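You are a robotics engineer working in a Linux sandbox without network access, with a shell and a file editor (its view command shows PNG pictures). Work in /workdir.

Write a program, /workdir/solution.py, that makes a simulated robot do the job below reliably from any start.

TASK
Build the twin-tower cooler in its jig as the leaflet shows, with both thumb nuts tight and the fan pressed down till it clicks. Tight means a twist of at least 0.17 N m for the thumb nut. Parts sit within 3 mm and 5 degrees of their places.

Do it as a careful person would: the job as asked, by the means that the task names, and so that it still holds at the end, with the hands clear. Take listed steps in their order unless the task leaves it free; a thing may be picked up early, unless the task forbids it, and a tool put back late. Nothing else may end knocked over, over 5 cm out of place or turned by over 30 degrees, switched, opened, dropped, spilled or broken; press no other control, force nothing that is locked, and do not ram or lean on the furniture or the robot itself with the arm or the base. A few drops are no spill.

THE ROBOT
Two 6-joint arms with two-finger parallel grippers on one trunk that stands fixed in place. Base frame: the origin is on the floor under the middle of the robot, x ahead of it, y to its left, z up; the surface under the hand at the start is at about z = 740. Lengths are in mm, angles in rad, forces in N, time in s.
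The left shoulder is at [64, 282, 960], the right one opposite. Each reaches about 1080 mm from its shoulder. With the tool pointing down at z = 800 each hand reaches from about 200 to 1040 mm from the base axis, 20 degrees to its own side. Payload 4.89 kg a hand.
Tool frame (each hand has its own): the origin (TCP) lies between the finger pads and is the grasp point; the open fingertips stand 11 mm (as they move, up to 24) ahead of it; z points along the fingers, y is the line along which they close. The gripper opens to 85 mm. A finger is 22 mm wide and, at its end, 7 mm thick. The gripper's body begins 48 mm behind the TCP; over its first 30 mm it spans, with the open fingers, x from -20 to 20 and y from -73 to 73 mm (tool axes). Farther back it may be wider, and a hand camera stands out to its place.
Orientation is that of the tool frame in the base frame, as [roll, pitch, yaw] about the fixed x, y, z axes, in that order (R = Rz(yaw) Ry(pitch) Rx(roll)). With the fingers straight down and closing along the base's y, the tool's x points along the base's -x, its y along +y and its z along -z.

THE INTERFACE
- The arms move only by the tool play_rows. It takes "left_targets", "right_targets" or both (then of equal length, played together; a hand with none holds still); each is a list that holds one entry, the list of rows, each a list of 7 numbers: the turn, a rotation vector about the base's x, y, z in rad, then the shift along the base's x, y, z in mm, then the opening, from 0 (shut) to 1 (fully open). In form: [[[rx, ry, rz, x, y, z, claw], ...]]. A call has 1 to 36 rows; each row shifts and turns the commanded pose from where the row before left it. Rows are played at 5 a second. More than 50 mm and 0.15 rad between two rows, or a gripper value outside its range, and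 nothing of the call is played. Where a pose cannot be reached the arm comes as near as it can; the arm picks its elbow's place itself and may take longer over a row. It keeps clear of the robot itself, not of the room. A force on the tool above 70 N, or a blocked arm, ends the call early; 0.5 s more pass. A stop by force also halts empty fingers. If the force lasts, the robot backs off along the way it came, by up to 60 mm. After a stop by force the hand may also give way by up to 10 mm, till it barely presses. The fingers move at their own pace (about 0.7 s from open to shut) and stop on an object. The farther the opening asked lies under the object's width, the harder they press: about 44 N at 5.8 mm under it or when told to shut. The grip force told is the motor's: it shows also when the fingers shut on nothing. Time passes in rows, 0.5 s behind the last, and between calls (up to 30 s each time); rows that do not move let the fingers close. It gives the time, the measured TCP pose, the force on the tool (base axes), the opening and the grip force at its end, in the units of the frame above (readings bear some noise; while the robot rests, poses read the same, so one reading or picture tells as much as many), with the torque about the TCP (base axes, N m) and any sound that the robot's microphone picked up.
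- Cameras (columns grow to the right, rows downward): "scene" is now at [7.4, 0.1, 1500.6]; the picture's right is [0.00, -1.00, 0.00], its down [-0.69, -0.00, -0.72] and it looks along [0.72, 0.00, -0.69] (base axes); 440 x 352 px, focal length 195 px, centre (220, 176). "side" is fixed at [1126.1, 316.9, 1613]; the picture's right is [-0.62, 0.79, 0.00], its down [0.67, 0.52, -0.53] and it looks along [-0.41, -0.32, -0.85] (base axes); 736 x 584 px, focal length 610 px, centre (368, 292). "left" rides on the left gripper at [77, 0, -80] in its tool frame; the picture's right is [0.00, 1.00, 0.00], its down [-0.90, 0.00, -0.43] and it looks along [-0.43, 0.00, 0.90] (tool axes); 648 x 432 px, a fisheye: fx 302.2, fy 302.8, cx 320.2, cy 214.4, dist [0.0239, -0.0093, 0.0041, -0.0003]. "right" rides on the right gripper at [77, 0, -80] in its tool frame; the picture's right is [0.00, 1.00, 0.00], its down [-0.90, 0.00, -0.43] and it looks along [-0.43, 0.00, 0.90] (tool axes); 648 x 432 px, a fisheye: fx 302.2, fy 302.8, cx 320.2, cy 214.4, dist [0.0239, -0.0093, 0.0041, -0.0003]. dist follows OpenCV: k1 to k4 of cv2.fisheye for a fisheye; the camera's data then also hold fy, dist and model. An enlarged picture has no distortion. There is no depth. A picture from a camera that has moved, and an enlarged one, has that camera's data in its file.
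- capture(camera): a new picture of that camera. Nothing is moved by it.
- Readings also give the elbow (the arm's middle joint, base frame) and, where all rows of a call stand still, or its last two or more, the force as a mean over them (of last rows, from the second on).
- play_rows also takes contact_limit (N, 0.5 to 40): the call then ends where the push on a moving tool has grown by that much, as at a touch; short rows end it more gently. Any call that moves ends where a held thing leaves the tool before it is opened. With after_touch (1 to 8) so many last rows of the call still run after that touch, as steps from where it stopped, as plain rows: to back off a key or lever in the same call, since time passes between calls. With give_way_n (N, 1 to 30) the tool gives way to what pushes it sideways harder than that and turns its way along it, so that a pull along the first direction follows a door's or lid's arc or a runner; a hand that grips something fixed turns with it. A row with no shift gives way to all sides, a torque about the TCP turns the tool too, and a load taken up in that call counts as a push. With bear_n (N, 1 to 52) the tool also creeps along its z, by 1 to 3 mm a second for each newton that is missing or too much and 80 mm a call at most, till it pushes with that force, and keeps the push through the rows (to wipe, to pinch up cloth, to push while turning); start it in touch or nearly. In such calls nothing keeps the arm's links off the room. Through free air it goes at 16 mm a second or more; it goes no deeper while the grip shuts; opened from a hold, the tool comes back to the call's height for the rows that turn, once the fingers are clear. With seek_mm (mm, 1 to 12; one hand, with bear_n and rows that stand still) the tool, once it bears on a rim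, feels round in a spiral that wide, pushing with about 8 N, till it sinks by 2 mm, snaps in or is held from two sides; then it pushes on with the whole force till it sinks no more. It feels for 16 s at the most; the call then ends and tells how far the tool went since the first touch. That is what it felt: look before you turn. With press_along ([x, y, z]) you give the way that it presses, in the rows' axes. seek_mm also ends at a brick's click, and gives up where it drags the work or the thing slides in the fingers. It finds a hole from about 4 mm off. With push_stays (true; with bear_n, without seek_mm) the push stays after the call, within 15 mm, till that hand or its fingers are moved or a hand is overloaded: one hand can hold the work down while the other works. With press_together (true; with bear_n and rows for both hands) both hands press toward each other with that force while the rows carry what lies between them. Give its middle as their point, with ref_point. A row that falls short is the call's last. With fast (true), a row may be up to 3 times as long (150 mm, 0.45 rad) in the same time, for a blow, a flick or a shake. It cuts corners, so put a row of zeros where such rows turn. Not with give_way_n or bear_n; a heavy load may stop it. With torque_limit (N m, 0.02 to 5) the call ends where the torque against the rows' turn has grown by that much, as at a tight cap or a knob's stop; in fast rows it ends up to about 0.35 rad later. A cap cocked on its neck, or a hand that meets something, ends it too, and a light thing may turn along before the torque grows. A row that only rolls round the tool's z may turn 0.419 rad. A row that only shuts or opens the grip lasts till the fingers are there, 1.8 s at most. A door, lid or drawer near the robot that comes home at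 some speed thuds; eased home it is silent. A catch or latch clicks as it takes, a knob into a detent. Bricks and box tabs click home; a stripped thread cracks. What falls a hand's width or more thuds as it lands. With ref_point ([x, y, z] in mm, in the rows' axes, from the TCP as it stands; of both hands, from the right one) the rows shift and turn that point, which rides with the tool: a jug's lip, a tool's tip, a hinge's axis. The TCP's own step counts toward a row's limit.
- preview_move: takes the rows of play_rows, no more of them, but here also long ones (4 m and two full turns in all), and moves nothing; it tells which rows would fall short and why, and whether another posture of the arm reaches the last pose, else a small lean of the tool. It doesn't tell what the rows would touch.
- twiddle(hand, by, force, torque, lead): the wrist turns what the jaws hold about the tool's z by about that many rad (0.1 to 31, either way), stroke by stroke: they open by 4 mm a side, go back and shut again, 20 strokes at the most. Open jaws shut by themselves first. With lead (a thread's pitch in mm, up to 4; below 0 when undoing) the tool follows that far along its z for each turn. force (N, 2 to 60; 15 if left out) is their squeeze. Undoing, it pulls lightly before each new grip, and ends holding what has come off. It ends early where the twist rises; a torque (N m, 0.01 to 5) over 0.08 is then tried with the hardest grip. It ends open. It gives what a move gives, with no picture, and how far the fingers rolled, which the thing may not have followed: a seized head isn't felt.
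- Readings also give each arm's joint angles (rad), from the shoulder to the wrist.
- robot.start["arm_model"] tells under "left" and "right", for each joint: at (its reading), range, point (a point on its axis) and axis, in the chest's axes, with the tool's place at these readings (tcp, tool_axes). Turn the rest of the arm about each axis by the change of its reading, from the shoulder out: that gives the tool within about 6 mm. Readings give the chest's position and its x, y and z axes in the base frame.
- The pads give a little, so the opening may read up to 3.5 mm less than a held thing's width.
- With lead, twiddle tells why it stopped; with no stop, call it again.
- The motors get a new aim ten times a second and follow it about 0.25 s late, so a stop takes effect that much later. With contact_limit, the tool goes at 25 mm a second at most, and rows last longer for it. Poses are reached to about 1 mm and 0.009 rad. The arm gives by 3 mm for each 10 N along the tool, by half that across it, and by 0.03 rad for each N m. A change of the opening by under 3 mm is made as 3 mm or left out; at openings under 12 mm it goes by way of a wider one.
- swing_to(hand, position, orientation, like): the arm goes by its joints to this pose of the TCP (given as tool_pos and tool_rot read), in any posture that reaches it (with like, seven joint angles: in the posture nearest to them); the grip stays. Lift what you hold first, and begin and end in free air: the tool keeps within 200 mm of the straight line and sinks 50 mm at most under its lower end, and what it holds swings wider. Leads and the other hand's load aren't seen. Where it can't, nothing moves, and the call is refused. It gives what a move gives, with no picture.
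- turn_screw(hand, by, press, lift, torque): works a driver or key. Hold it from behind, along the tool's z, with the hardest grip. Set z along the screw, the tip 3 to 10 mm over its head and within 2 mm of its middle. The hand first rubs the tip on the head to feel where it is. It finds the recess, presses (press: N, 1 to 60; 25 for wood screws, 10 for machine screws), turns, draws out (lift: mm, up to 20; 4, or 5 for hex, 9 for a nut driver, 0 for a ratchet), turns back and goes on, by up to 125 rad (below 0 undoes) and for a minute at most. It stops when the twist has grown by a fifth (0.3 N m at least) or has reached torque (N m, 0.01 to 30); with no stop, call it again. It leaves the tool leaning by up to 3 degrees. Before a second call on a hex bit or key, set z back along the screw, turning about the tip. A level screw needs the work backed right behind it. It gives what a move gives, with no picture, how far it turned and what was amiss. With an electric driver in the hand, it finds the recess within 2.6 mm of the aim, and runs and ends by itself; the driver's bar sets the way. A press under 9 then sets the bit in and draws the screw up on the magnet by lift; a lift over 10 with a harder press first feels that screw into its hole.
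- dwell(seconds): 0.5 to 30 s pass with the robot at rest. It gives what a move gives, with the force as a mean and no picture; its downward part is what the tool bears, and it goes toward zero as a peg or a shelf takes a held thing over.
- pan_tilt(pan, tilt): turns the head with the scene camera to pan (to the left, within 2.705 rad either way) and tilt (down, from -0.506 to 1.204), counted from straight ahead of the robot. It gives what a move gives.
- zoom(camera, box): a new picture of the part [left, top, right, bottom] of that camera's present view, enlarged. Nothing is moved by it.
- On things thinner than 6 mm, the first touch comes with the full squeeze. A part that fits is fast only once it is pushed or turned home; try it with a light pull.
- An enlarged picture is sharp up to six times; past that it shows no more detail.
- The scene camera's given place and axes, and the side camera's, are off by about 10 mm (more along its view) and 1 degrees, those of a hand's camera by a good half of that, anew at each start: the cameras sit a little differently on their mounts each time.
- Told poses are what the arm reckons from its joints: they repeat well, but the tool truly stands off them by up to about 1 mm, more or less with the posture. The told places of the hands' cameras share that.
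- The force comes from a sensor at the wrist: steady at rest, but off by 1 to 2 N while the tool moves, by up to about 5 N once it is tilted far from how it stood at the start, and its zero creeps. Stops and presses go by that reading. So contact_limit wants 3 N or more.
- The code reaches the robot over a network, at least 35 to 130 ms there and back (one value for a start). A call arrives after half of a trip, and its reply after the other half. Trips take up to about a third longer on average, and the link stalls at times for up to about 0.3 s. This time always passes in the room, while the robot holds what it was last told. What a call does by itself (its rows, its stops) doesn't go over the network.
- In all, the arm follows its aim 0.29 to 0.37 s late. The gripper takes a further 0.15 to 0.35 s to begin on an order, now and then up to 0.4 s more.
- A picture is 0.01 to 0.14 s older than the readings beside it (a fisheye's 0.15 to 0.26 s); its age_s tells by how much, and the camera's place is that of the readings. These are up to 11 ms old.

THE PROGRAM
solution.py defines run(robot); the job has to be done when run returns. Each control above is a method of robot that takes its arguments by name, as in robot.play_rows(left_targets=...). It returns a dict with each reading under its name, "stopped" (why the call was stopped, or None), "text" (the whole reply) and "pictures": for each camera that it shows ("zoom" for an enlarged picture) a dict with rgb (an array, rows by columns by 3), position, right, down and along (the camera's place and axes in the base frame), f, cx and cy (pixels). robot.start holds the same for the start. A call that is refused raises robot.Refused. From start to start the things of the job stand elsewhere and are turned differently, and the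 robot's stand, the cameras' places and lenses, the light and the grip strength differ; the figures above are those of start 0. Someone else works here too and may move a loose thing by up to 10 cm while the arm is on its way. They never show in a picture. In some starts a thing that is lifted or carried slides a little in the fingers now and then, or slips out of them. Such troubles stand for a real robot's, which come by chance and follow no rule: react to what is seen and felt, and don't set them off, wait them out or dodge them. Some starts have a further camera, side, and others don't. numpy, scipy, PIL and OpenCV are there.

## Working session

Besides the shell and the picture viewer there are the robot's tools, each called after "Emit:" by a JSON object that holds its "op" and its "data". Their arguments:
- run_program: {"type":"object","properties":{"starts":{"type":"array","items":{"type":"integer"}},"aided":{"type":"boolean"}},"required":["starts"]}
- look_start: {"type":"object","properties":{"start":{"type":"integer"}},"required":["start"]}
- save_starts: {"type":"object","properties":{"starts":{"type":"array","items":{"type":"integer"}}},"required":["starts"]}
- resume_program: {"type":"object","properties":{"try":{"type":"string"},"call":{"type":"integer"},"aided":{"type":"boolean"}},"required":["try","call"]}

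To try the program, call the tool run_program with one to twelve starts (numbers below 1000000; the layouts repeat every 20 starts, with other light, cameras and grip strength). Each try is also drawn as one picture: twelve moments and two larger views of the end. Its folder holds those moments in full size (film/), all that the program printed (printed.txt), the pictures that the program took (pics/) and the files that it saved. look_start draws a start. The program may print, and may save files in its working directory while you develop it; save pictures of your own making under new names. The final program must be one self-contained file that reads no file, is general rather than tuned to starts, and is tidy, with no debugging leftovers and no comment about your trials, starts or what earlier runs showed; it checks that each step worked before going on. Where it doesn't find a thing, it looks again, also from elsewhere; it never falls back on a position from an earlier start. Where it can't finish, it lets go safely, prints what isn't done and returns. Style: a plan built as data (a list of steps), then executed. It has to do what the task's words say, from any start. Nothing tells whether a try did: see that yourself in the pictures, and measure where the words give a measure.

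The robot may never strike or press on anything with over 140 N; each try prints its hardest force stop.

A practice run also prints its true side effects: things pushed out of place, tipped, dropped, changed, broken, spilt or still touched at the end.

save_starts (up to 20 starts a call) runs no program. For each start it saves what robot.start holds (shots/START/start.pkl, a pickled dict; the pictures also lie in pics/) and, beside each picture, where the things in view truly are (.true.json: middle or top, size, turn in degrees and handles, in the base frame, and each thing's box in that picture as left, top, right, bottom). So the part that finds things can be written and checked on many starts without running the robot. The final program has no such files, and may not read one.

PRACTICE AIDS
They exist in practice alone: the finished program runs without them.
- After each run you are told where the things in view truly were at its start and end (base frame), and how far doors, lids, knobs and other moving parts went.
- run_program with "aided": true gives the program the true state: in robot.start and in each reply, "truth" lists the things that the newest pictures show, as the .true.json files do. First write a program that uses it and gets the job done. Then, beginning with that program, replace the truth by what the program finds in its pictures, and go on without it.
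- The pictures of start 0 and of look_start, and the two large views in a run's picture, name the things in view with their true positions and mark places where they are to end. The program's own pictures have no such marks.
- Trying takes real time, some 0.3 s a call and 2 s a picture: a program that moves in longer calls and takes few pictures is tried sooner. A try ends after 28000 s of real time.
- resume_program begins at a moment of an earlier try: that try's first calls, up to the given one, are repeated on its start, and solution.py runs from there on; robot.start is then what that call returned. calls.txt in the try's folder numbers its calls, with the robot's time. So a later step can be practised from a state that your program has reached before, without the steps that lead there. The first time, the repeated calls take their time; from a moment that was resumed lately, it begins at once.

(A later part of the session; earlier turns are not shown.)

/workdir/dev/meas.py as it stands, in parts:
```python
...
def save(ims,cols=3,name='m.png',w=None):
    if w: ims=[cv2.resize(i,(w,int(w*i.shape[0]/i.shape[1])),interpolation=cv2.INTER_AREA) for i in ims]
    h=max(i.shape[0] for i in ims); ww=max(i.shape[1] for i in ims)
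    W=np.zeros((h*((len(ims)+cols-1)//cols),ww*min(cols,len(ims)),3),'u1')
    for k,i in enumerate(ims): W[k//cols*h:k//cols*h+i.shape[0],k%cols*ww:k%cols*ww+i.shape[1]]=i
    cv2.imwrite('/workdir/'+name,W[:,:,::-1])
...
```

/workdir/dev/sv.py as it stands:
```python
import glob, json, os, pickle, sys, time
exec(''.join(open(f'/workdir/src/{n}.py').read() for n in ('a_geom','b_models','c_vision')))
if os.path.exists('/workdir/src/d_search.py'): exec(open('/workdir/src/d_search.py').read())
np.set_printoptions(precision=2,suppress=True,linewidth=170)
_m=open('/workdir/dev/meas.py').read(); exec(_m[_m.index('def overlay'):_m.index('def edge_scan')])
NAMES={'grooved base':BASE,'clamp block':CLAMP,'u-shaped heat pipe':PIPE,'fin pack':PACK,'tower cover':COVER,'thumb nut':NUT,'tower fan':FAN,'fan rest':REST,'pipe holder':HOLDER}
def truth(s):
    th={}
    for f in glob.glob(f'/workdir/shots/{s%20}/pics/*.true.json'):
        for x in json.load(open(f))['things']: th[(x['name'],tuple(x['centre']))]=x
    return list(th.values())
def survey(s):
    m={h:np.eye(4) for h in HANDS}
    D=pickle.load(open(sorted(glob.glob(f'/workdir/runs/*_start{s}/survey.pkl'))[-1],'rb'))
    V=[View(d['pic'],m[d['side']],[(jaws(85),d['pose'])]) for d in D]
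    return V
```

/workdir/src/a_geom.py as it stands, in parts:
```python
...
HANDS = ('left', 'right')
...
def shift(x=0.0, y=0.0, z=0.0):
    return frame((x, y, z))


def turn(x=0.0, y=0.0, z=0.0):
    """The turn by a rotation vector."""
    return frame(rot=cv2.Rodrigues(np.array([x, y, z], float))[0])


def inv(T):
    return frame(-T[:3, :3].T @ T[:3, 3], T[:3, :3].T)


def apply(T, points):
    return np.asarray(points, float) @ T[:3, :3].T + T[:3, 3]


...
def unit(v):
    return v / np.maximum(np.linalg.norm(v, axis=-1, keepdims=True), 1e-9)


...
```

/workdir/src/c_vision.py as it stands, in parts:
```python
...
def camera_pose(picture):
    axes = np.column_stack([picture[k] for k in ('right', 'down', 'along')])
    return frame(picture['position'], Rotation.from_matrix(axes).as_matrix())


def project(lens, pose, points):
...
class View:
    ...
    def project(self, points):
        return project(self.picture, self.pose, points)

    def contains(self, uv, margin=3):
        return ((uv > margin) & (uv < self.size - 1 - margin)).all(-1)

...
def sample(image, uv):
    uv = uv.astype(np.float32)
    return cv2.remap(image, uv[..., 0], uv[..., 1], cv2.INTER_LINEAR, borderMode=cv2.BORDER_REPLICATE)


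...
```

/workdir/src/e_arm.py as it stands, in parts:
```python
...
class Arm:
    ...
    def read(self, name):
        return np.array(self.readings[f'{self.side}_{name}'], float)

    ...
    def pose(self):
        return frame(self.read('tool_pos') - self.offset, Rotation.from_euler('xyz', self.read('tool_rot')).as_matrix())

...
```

View /workdir/start0/pics/000_side.png

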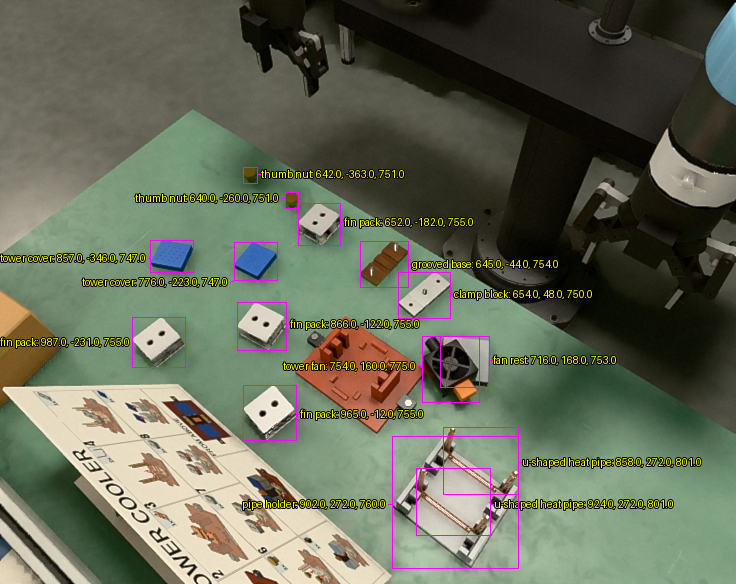

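```bash
cd /workdir && cat dev/run3.py; cat dev/col2.py; cat dev/meas.py | head -60; cat mont.py; ls runs/014_start100 runs/014_start100/pics | head -40; cat runs/014_start100/printed.txt | head
```

```text
def run(robot):
    R = dict(robot.start); arms = [Arm(robot, R, s) for s in HANDS]; out = []
    arms[1].go(shift(520, -400, 1100) @ DOWN)
    for arm, s in zip(arms, (1, -1)):
        for x, y in ((520, 400), (800, 400), (800, 130), (520, 130)):
            arm.go(shift(x, s * y, 1100) @ DOWN)
            r = arm.call('zoom', camera=arm.side, box=[170, 0, 470, 300])
            out.append(dict(pic=dict(r['pictures']['zoom']), side=arm.side, pose=arm.pose, width=arm.width))
        arm.go(shift(450, s * 480, 1100) @ DOWN)
    pickle.dump(out, open('survey.pkl', 'wb'))
exec(open('/workdir/dev/sv.py').read())
S={}
for s in range(100,110):
    V=survey(s)
    for v in V:
        f=v.features; u=f[...,1]/1.2; w=f[...,2]/0.8
        g=(u<-0.1)&(w<0.08)&(f[...,0]>4.7)
        ref=np.median(f[g],axis=0) if g.sum()>3000 else None
        if ref is None: continue
        S.setdefault('ref',[]).append(ref[None])
        for t in truth(s):
            K=NAMES.get(t['name'])
            if K in (None,PIPE,FAN): continue
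            T=shift(*t['centre'][:2],740)@turn(z=np.radians(t['yaw']))
            if not v.clear(apply(T,K.shape.points)).all(): continue
            T,q=fit(K.shape,T,[v],[8,8,3,0,0,.03],reach=10)
            if q<0.55: continue
            h={BASE:10,CLAMP:10,PACK:30,COVER:14,NUT:22,REST:16,HOLDER:8}[K]; hx,hy={BASE:(15,40),CLAMP:(15,40),PACK:(21,24),COVER:(21,24),NUT:(7,7),REST:(32,32),HOLDER:(35,50)}[K]
            P=np.c_[np.random.uniform(-hx,hx,60),np.random.uniform(-hy,hy,60),np.full(60,h)]
            S.setdefault(K.name,[]).append(sample(f,v.project(apply(T,P))[None])[0]-ref)
            P=np.c_[circle((0,0,0),K.shape.radius+12,sides=30)]
            S.setdefault('around',[]).append(sample(f,v.project(apply(T,P))[None])[0]-ref)
        S.setdefault('all',[]).append((f[::12,::12].reshape(-1,3)-ref))
pickle.dump(S,open('/workdir/dev/col2.pkl','wb'))
print(np.percentile(np.vstack(S['ref']),[0,10,50,90,100],axis=0))
W=np.full((900,1800,3),255,'u1')
cols={'all':(200,200,200),'around':(0,170,0),'grooved base':(255,100,0),'clamp block':(255,0,255),'fin pack':(150,0,150),'tower cover':(0,0,255),'thumb nut':(200,200,0),'fan rest':(0,0,0),'pipe holder':(0,200,200)}
for k,c in cols.items():
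    A=np.vstack(S[k]); print(k,len(S[k]))
    for L,u,v in A[np.random.permutation(len(A))[:(30000 if k=='all' else 2500)]]:
        cv2.circle(W,(int(300+u*400),int(350-v*400)),1,c,-1); cv2.circle(W,(int(1200+u*400),int(300-L*300)),1,c,-1)
for t in np.arange(-.6,1.5,.2):
    cv2.putText(W,f'{t:.1f}',(int(290+t*400),890),0,.4,(0,0,0)); cv2.putText(W,f'{t:.1f}',(int(1190+t*400),890),0,.4,(0,0,0))
for t in np.arange(-1.6,.9,.2):
    cv2.putText(W,f'{t:.1f}',(5,int(354-t*400)),0,.4,(0,0,0)); cv2.putText(W,f'{t:.1f}',(905,int(304-t*300)),0,.4,(0,0,0))
cv2.imwrite('/workdir/m.png',W[:,:,::-1])
import pickle, sys
src=''.join(open(f'/workdir/src/{n}.py').read() for n in ('a_geom','b_models','c_vision'))
exec(src)
np.set_printoptions(precision=2,suppress=True,linewidth=170)
def overlay(shape,T,view,others=(),im=None,k=1):
    if im is None: im=cv2.resize(np.ascontiguousarray(view.picture['rgb']),None,fx=k,fy=k,interpolation=cv2.INTER_CUBIC)
    e=Edges(shape,T,view,1,others)
    if len(e.local):
        m,t=e.match(T,0.2)
        for (u,v),tt in zip(e.uv,t):
            cv2.circle(im,(int(((u+.5)*k-.5)*16),int(((v+.5)*k-.5)*16)),16,(0,255,255) if tt>0.5 else (255,0,255),-1,cv2.LINE_AA,4)
    return im
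def save(ims,cols=3,name='m.png',w=None):
    if w: ims=[cv2.resize(i,(w,int(w*i.shape[0]/i.shape[1])),interpolation=cv2.INTER_AREA) for i in ims]
    h=max(i.shape[0] for i in ims); ww=max(i.shape[1] for i in ims)
    W=np.zeros((h*((len(ims)+cols-1)//cols),ww*min(cols,len(ims)),3),'u1')
    for k,i in enumerate(ims): W[k//cols*h:k//cols*h+i.shape[0],k%cols*ww:k%cols*ww+i.shape[1]]=i
    cv2.imwrite('/workdir/'+name,W[:,:,::-1])
def tri(views,uvs,T=np.eye(4)):
    A=np.zeros((3,3));b=np.zeros(3)
    for v,(u,w) in zip(views,uvs):
        p=v.picture; d=unit(v.pose[:3,:3]@np.array([(u-p['cx']+.5)/p['f'],(w-p['cy']+.5)/p['f'],1])); M=np.eye(3)-np.outer(d,d); A+=M;b+=M@v.pose[:3,3]
    return apply(inv(T),np.linalg.solve(A,b))
def edge_scan(shape_edges,T,views,shape,reach=3.0):
    """for straight edges (a,b): best 2D offset across, by summed step strength over the views"""
    for a,b in shape_edges:
        a=np.array(a,float);b=np.array(b,float); t=unit(b-a)
        ax=[i for i in range(3) if abs(t[i])<0.5]
        g=np.arange(-reach,reach+.01,0.1); U,W=np.meshgrid(g,g)
        off=np.zeros(U.shape+(3,)); off[...,ax[0]]=U; off[...,ax[1]]=W
        tot=np.zeros(U.shape); nv=0
        for v in views:
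            pts=a+(b-a)*np.linspace(.15,.85,12)[:,None]
            eye=apply(inv(T),v.pose[:3,3])
            ok=~shape.hides(pts,eye,-0.5)&v.contains(v.project(apply(T,pts)),10)
            if ok.sum()<5: continue
            nv+=1
            uv=v.project(apply(T,pts[ok][:,None,None]+off[None]))
            n=unit(np.diff(v.project(apply(T,[a,b])),axis=0)[0][::-1]*[1,-1])
            d=np.mean([sample(v.features,x+n*.8)-sample(v.features,x-n*.8) for x in uv],0)
            s=np.linalg.norm(d,axis=-1); tot+=np.sqrt(s)
        i=np.unravel_index(tot.argmax(),tot.shape)
        print('edge',a,b,'->','xyz'[ax[0]],round(a[ax[0]]+U[i],1),'xyz'[ax[1]],round(a[ax[1]]+W[i],1),'views',nv,'score',round(tot.max()/max(nv,1),2))
G=pickle.load(open('/workdir/runs/006_start19/geo.pkl','rb'))
mount={'left':np.eye(4),'right':np.eye(4)}
def views(tag): return [View(v['pic'],mount[v['hand']]) for v in G['views'] if v['tag']==tag]
def score(shape,T,V,blur=0.15):
    s=0;n=0
    for v in V:
        e=Edges(shape,T,v,1.5)
        if len(e.local):
            sig=np.hypot(blur*e.scale,0.6)
            s+=((e.strengths*np.exp(-.5*(e.places/sig)**2)).max(1)*e.weight).sum(); n+=e.weight.sum()
    return s-0.35*n
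def tune(build,par,T,V,free,mf=None,rounds=3,fixed=(),steps=(1.0,0.4,0.15)):
    for r in range(rounds):
        st=steps[min(r,len(steps)-1)]
        T,q=fit(build(**par),T,V,free,reach=3,mount_free=mf)
        for k in par:
            if k in fixed: continue
import sys
from PIL import Image
def mont(paths, out, cols=3, w=None):
    ims=[Image.open(p).convert('RGB') for p in paths]
    if w: ims=[im.resize((w,int(im.height*w/im.width)),Image.LANCZOS) for im in ims]
    cw=max(i.width for i in ims); ch=max(i.height for i in ims)
    rows=(len(ims)+cols-1)//cols
    W=Image.new('RGB',(cw*cols,ch*rows))
    for k,im in enumerate(ims): W.paste(im,((k%cols)*cw,(k//cols)*ch))
    W.save(out)
if __name__=='__main__':
    mont(sys.argv[4:], sys.argv[1], int(sys.argv[2]), int(sys.argv[3]) or None)
runs/014_start100:
calls.txt
film
film.png
log.txt
pics
printed.txt
solution.py
survey.pkl

runs/014_start100/pics:
000_left.json
000_left.png
000_right.json
000_right.png
000_scene.json
000_scene.png
000_side.json
000_side.png
003_zoom.json
003_zoom.png
006_zoom.json
006_zoom.png
008_zoom.json
008_zoom.png
011_zoom.json
011_zoom.png
014_zoom.json
014_zoom.png
017_zoom.json
017_zoom.png
019_zoom.json
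019_zoom.png
022_zoom.json
022_zoom.png
```

```bash
cd /workdir && python mont.py m.png 4 430 runs/014_start101/pics/0*_zoom.png && python -c "
from PIL import Image; print(Image.open('runs/014_start101/pics/003_zoom.png').size)"; cat runs/014_start101/pics/003_zoom.json; ls pics; ls runs/002_start0/pics runs/003_start6/pics runs/004_start0/pics runs/005_start0/pics | grep png | tr '\n' ' '
```

```text
(648, 648)
{"position": [442.1, 400.5, 1180.0], "right": [-0.0035, 1.0, -0.0012], "down": [0.9029, 0.0038, 0.4298], "along": [0.4298, 0.0004, -0.9029], "f": 493.2, "cx": 324.4, "cy": 477.3, "age_s": 0.234}000_left.png 000_right.png 000_scene.png 000_side.png 001_zoom.png 002_zoom.png 003_zoom.png 004_zoom.png 005_zoom.png 006_zoom.png 007_zoom.png 008_zoom.png 000_left.png 000_right.png 000_scene.png 000_side.png 001_zoom.png 002_zoom.png 003_zoom.png 004_zoom.png 005_zoom.png 006_zoom.png 007_zoom.png 008_zoom.png 009_zoom.png 010_zoom.png 011_zoom.png 012_zoom.png 000_left.png 000_right.png 000_scene.png 000_side.png 002_left.png 003_zoom.png 004_zoom.png 005_zoom.png 006_zoom.png 000_left.png 000_right.png 000_scene.png 000_side.png 052_zoom.png 055_zoom.png 059_zoom.png 062_zoom.png 066_zoom.png 071_zoom.png 072_right.png 
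```

View /workdir/m.png

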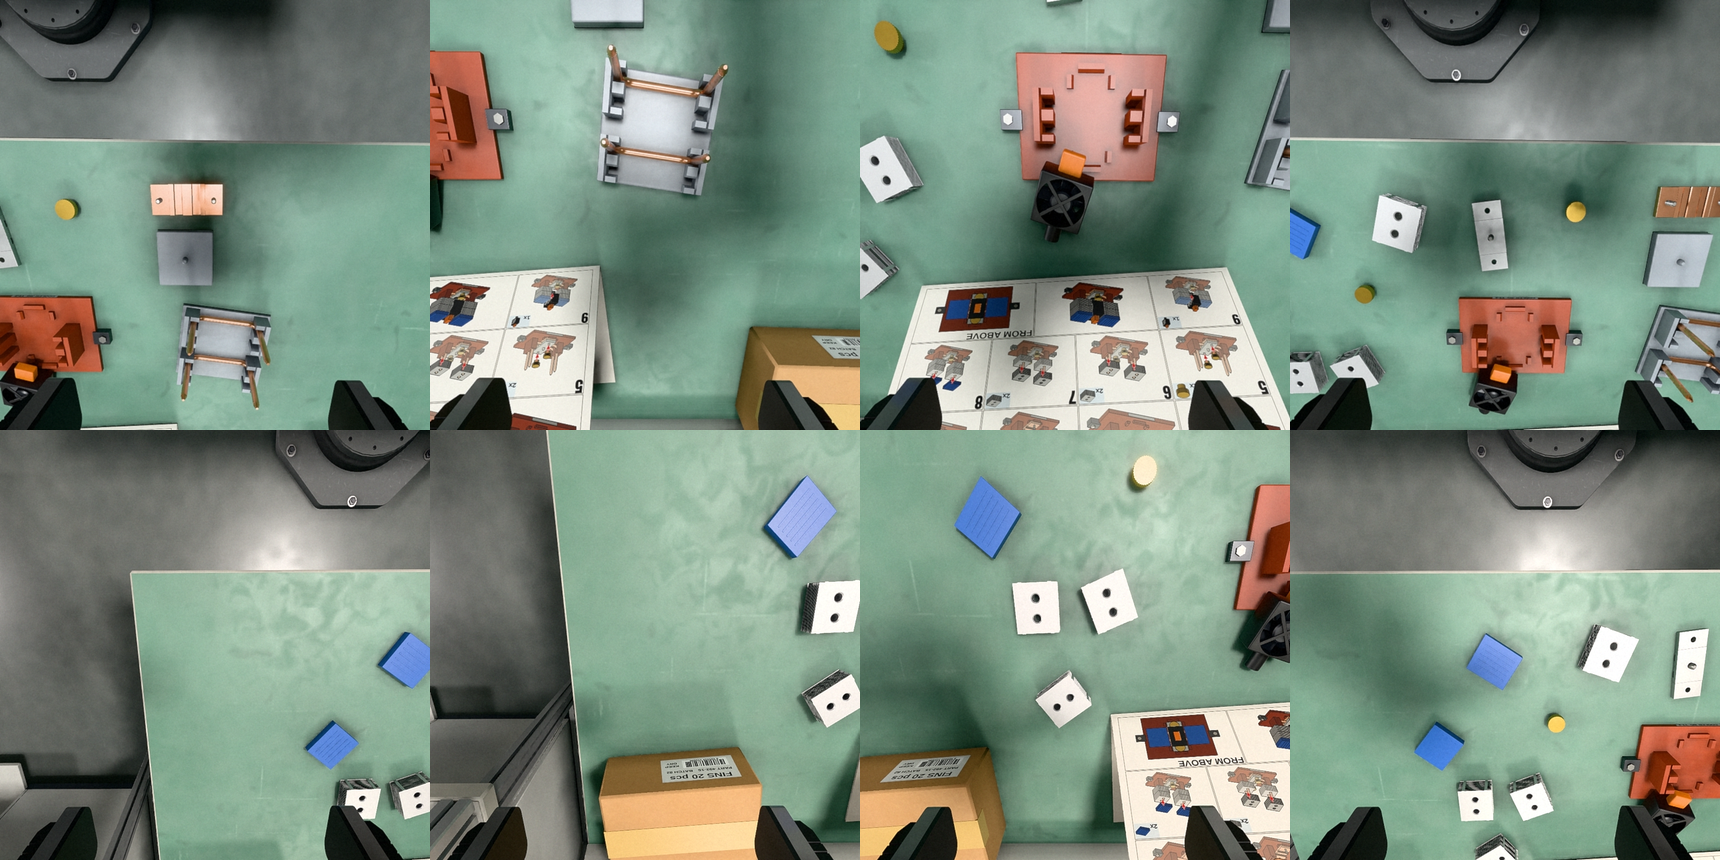

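```bash
cd /workdir && cat > dev/t2.py <<'E'
exec(open('/workdir/dev/sv.py').read())
names=set()
for s in range(20):
    th=truth(s); out=[]
    for t in th:
        if t['name'] in NAMES: continue
        names.add(t['name'])
        T=shift(*t['centre'])@turn(z=np.radians(t['yaw'])); h=np.array(t['size'])/2
        d=min((np.linalg.norm(np.maximum(np.abs(apply(inv(T),p['centre']))[:2]-h[:2],0)),p['name']) for p in th if p['name'] in NAMES and p['name'] not in('fan rest','pipe holder'))
        out.append(f"{t['name'][:9]} {np.array(t['centre']).astype(int)} {t['yaw']:.0f} d{d[0]:.0f} {d[1][:7]}"+(f" {t['size']}" if s<2 else ''))
    print(s,' | '.join(out))
print(names)
E
python dev/t2.py
```

```text
0 
1 
2 cooler le [930 164 873] -84 d52 thumb n
3 
4 
5 
6 
7 cooler le [920  86 873] -83 d89 thumb n
8 
9 
10 
11 
12 
13 
14 cooler le [960  42 873] -83 d103 u-shape
15 
16 
17 cooler le [976  58 873] -81 d77 fin pac
18 
19 
{'cooler leaflet'}
```

```bash
cd /workdir && cat > dev/t3.py <<'E'
exec(open('/workdir/dev/sv.py').read())
ims=[]
xs=np.arange(330,1200,2.5); ys=np.arange(700,-700,-2.5)
G=np.dstack([*np.meshgrid(xs[::-1],ys,indexing='ij'),np.full((len(xs),len(ys)),745.)])
for s in range(100,109):
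    acc=0;w=1e-6
    for v in survey(s):
        uv=v.project(G); d=unit(v.pose[:3,3]-G)[...,2]
        ww=v.contains(uv)*(uv[...,1]<580)*d**30
        acc=acc+sample(v.rgb,uv)*ww[...,None]; w=w+ww
    ims.append((acc/w[...,None]).astype('u1'))
save(ims,3)
E
python dev/t3.py
```

```text
(no output)
```

View /workdir/m.png

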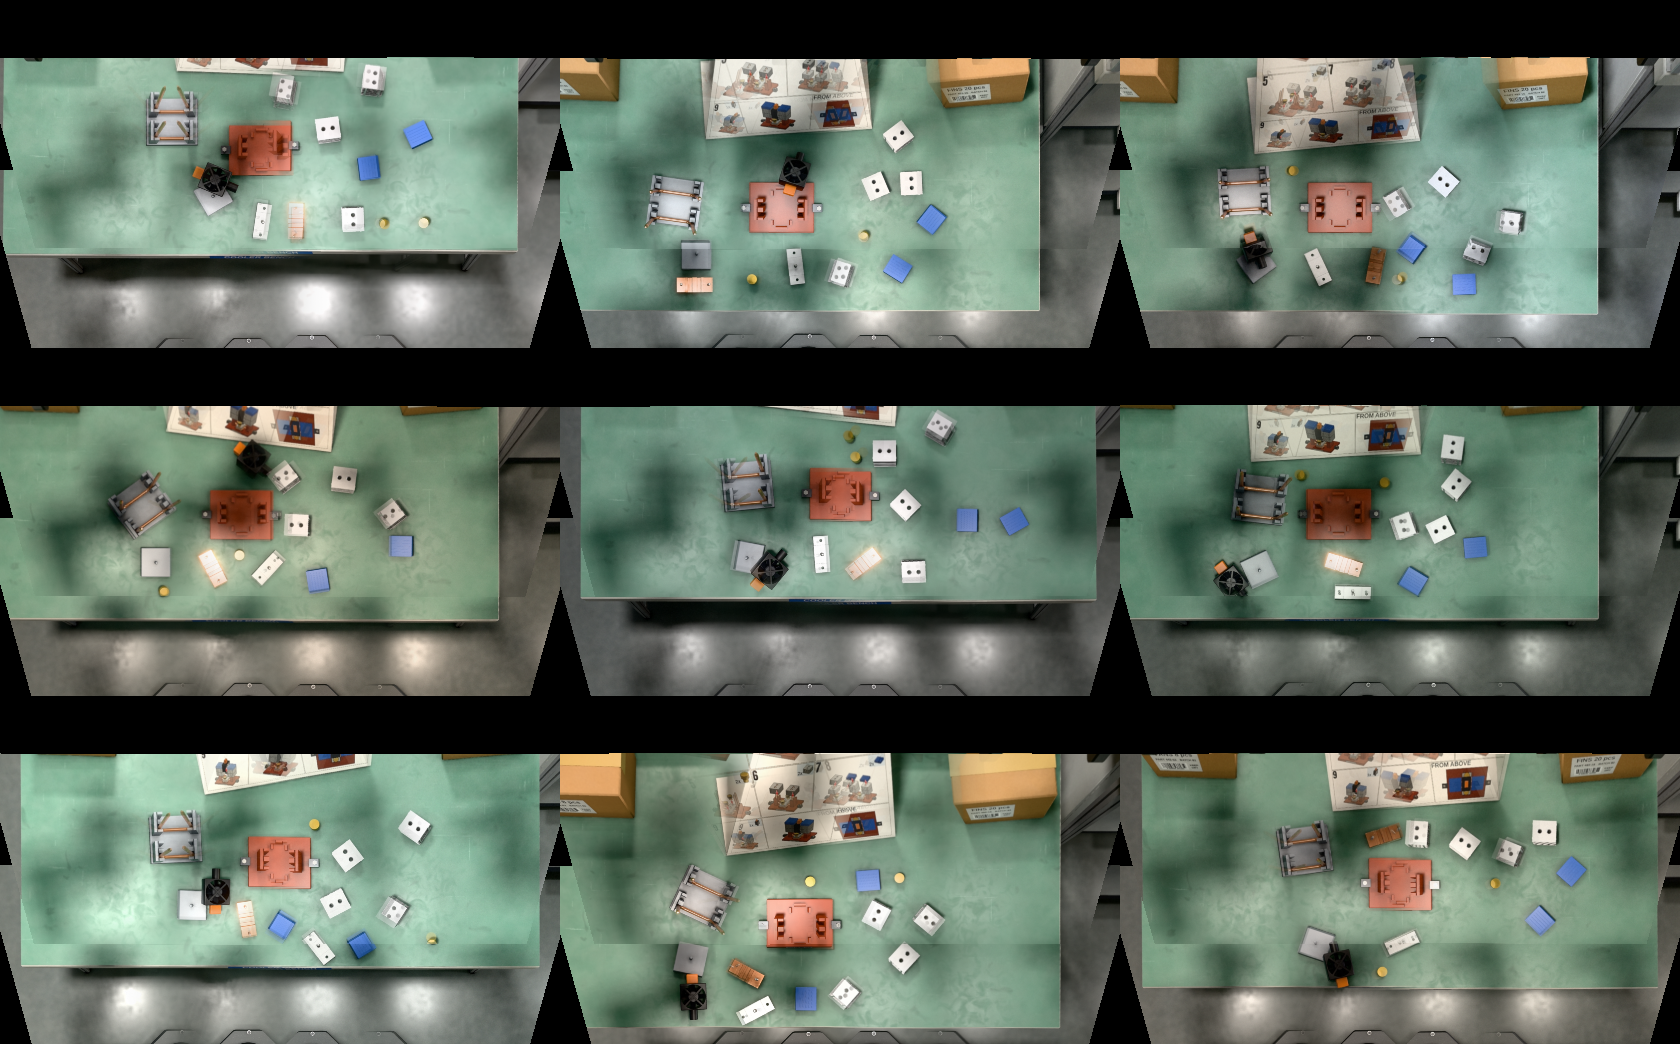

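```bash
cd /workdir && grep -h "^cal" runs/*/log.txt | cut -c1-260; python - <<'E'
exec(open('/workdir/dev/sv.py').read())
for s in (100,101,102,103):
    D=pickle.load(open(f'/workdir/runs/014_start{s}/survey.pkl','rb'))
    for side in HANDS:
        E=[inv(d['pose'])@camera_pose(d['pic']) for d in D if d['side']==side]
        print(s,side,[e[:3,3] for e in E[:2]],np.degrees(Rotation.from_matrix(E[0][:3,:3]).as_rotvec()))
st=pickle.load(open('/workdir/shots/0/start.pkl','rb'))
for k,v in st['arm_model']['right'].items() if isinstance(st['arm_model']['right'],dict) else []: print(k,v)
print([k for k in st])
E
tail -30 runs/013_start19/log.txt | cut -c1-250
```

```text
cal right [678.83 150.5  737.44] [  0.51   0.34 -90.2 ] 0.0 mount [-0.16 -2.17  1.16] [-0.19  0.08  0.18] offset/eye [  0.08  -1.08   0.09  75.58  -0.03 -76.76]
cal left [678.89 150.67 740.88] [  0.19   0.8  -90.01] 0.0 mount [ 0.33  0.3  -2.4 ] [ 0.09 -0.09  0.3 ] offset/eye [  0.39  -0.11  -0.61  76.94   0.06 -79.62]
100 left [array([ 76.8 ,  -0.48, -80.2 ]), array([ 76.7 ,  -0.29, -80.3 ])] [-20.   -19.92  88.46]
100 right [array([ 77.7 ,  -0.42, -79.8 ]), array([ 77.7 ,  -0.82, -80.1 ])] [-20.02 -20.02  88.38]
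101 left [array([ 77.24,   0.25, -80.26]), array([ 77.54,  -0.04, -80.27])] [-19.89 -19.86  88.4 ]
101 right [array([ 77.44,   1.22, -80.15]), array([ 77.32,   1.32, -79.99])] [-19.84 -19.83  88.33]
102 left [array([ 77.36,  -0.22, -80.15]), array([ 77.36,  -0.22, -80.15])] [-20.06 -19.95  88.38]
102 right [array([ 77.7 ,   0.32, -79.8 ]), array([ 77.9 ,   0.32, -80.2 ])] [-20.04 -19.93  88.47]
103 left [array([ 77.14,  -0.45, -80.35]), array([ 77.3 ,  -0.05, -80.2 ])] [-19.92 -19.87  88.36]
103 right [array([ 77.9 ,  -0.25, -80.1 ]), array([ 77.8 ,  -0.28, -80.  ])] [-20.07 -19.88  88.37]
at [0.04381, 0.18518, 0.0, 1.73468, 1.92056, 1.57027, 0.04451]
range [[-2.96706, 2.96706], [-1.65806, 1.95477], [0.0, 0.0], [0.03491, 2.86234], [-1.15192, 4.76475], [-2.96706, 2.96706], [-3.05433, 3.05433]]
point [[60.0, -420.0, 0.0], [54.0, -282.1, 0.0], [54.0, -282.1, 0.0], [137.9, -409.6, 417.7], [505.9, -393.4, 283.7], [500.3, -266.5, 283.7], [600.3, -262.1, 183.7]]
axis [[0.0, 0.0, 1.0], [-0.0439, 0.999, 0.0], [0.0, 0.0, 0.0], [-0.0439, 0.999, 0.0], [0.0439, -0.999, 0.0], [-0.999, -0.0439, -0.0008], [0.0007, 0.0006, -1.0]]
slides [False, False, False, False, False, False, False]
tcp [600.4, -262.0, 41.7]
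tool_axes [[-1.0, 0.0007, -0.0007], [0.0007, 1.0, 0.0006], [0.0007, 0.0006, -1.0]]
['stopped', 'text', 'time_s', 'left_tool_pos', 'left_tool_rot', 'left_contact_force', 'left_ft_torque', 'left_gripper_width', 'left_grasp_force', 'left_joint angles', 'left_elbow', 'right_tool_pos', 'right_tool_rot', 'right_contact_force', 'right_ft_torque', 'right_gripper_width', 'right_grasp_force', 'right_joint angles', 'right_elbow', 'chest position', 'chest axes', 'head pan, tilt', 'pictures', 'arm_model']
  [376.6] left play_rows n=3 {} -> [712.6 150.  804.5] [ -0.02   0.31 105.92] F[-0.3 -0.5 -0.2] M[0.09 0.   0.24] w23.7 g42.8 (2.3s)  
  [377.9] left play_rows n=3 {} -> [712.8 149.8 804.5] [-0.04  0.35 97.61] F[-1.1 -0.5  0.2] M[ 0.08 -0.07  0.39] w23.9 g42.8 (2.6s)  
  [379.2] left play_rows n=3 {} -> [712.7 149.8 804.4] [-0.29  0.16 88.67] F[-0.1 -1.  -0.2] M[0.19 0.04 0.25] w23.9 g42.8 (2.5s)  
[([681.0, 149.0, 770.0], -91.0), ([713.0, 149.0, 781.0], 115.0), ([526.0, -55.0, 751.0], -25.0)]
  [380.6] left play_rows n=3 {} -> [712.8 150.  804.4] [-0.34  0.2  89.7 ] F[-3.4  0.   0.4] M[ 0.12 -0.11 -0.14] w23.9 g42.8 (2.1s)  
[([681.0, 149.0, 770.0], -90.0), ([713.0, 150.0, 781.0], 116.0), ([526.0, -55.0, 751.0], -25.0)]
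  [381.9] left play_rows n=3 {} -> [712.7 150.4 804.4] [-0.21  0.06 91.19] F[-0.4  0.9  0. ] M[ 0.18 -0.16 -0.28] w23.9 g42.7 (1.8s)  
[([681.0, 149.0, 770.0], -89.0), ([713.0, 150.0, 781.0], 116.0), ([526.0, -55.0, 751.0], -25.0)]
  [383.3] left play_rows n=3 {} -> [712.7 150.2 804.4] [-0.16  0.11 92.8 ] F[-0.9 -1.1  0. ] M[ 0.1  -0.2  -0.32] w23.9 g42.6 (1.8s)  
[([681.0, 149.0, 770.0], -89.0), ([713.0, 150.0, 781.0], 117.0), ([526.0, -55.0, 751.0], -25.0)]
  [384.7] left play_rows n=3 {} -> [712.7 150.2 804.4] [-0.21  0.15 94.51] F[-0.4 -0.7  0.1] M[ 0.08 -0.06 -0.28] w23.9 g42.9 (2.0s)  
[([681.0, 149.0, 770.0], -89.0), ([713.0, 150.0, 781.0], 117.0), ([526.0, -55.0, 751.0], -25.0)]
  [386.1] left play_rows n=3 {} -> [712.7 150.1 804.4] [-0.17  0.2  96.23] F[-0.9 -0.5  0.6] M[ 0.07 -0.09 -0.26] w23.9 g42.5 (2.2s)  
[([681.0, 149.0, 770.0], -89.0), ([713.0, 150.0, 781.0], 117.0), ([526.0, -55.0, 751.0], -25.0)]
  [387.5] left play_rows n=3 {} -> [712.7 150.1 804.4] [-0.16  0.11 97.9 ] F[-0.6 -0.7  0.2] M[ 0.12 -0.14 -0.26] w23.9 g43.0 (2.2s)  
[([681.0, 149.0, 770.0], -89.0), ([713.0, 150.0, 781.0], 118.0), ([526.0, -55.0, 751.0], -25.0)]
  [388.8] left play_rows n=3 {} -> [712.8 150.  804.4] [-0.22  0.14 99.79] F[-0.6 -0.5  0.7] M[ 0.09 -0.04 -0.24] w23.9 g43.1 (2.1s)  
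[([681.0, 149.0, 770.0], -89.0), ([713.0, 150.0, 781.0], 118.0), ([526.0, -55.0, 751.0], -25.0)]
  [390.2] left play_rows n=3 {} -> [712.8 150.  804.4] [ -0.13   0.15 101.73] F[-0.4 -0.6 -0.1] M[ 0.08 -0.05 -0.18] w23.7 g42.5 (2.2s)  
[([681.0, 149.0, 770.0], -89.0), ([713.0, 150.0, 781.0], 118.0), ([526.0, -55.0, 751.0], -25.0)]
  [391.6] left play_rows n=3 {} -> [712.8 149.9 804.4] [ -0.18   0.09 103.51] F[ 0.3 -0.7 -0.2] M[ 0.1  -0.09 -0.18] w23.7 g43.1 (1.9s)  
[([681.0, 149.0, 770.0], -89.0), ([713.0, 150.0, 781.0], 118.0), ([526.0, -55.0, 751.0], -25.0)]
  [393.0] left play_rows n=3 {} -> [712.8 149.8 804.4] [ -0.19   0.18 105.11] F[-0.3 -0.4 -0.1] M[ 0.06 -0.05 -0.2 ] w23.7 g42.6 (2.0s)  
[([681.0, 149.0, 770.0], -89.0), ([713.0, 150.0, 781.0], 118.0), ([526.0, -55.0, 751.0], -25.0)]
  [394.4] left play_rows n=3 {} -> [712.9 149.8 804.4] [ -0.23   0.14 106.66] F[ 0.5 -0.7  0.2] M[ 0.06 -0.11 -0.19] w23.7 g42.6 (2.4s)  
[([681.0, 149.0, 770.0], -89.0), ([713.0, 150.0, 781.0], 119.0), ([526.0, -55.0, 751.0], -25.0)]
  [395.8] left play_rows n=3 {} -> [712.9 149.7 804.4] [ -0.19   0.09 108.44] F[-0.8 -0.8  0.4] M[ 0.12 -0.19 -0.3 ] w23.7 g42.7 (2.1s)  
[([681.0, 149.0, 770.0], -89.0), ([713.0, 150.0, 781.0], 119.0), ([526.0, -55.0, 751.0], -25.0)]
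  [397.2] left play_rows n=1 {} -> [712.9 149.7 804.4] [ -0.19   0.19 108.9 ] F[-0.5 -0.4  0. ] M[ 0.06 -0.09  0.01] w33.2 g0.0 (1.5s)  
  [398.3] left play_rows n=2 {} -> [712.9 149.7 804.4] [ -0.19   0.19 108.9 ] F[-0.2 -0.7  0.1] M[ 0.1  -0.05  0.  ] w33.2 g0.1 (0.7s)  
```

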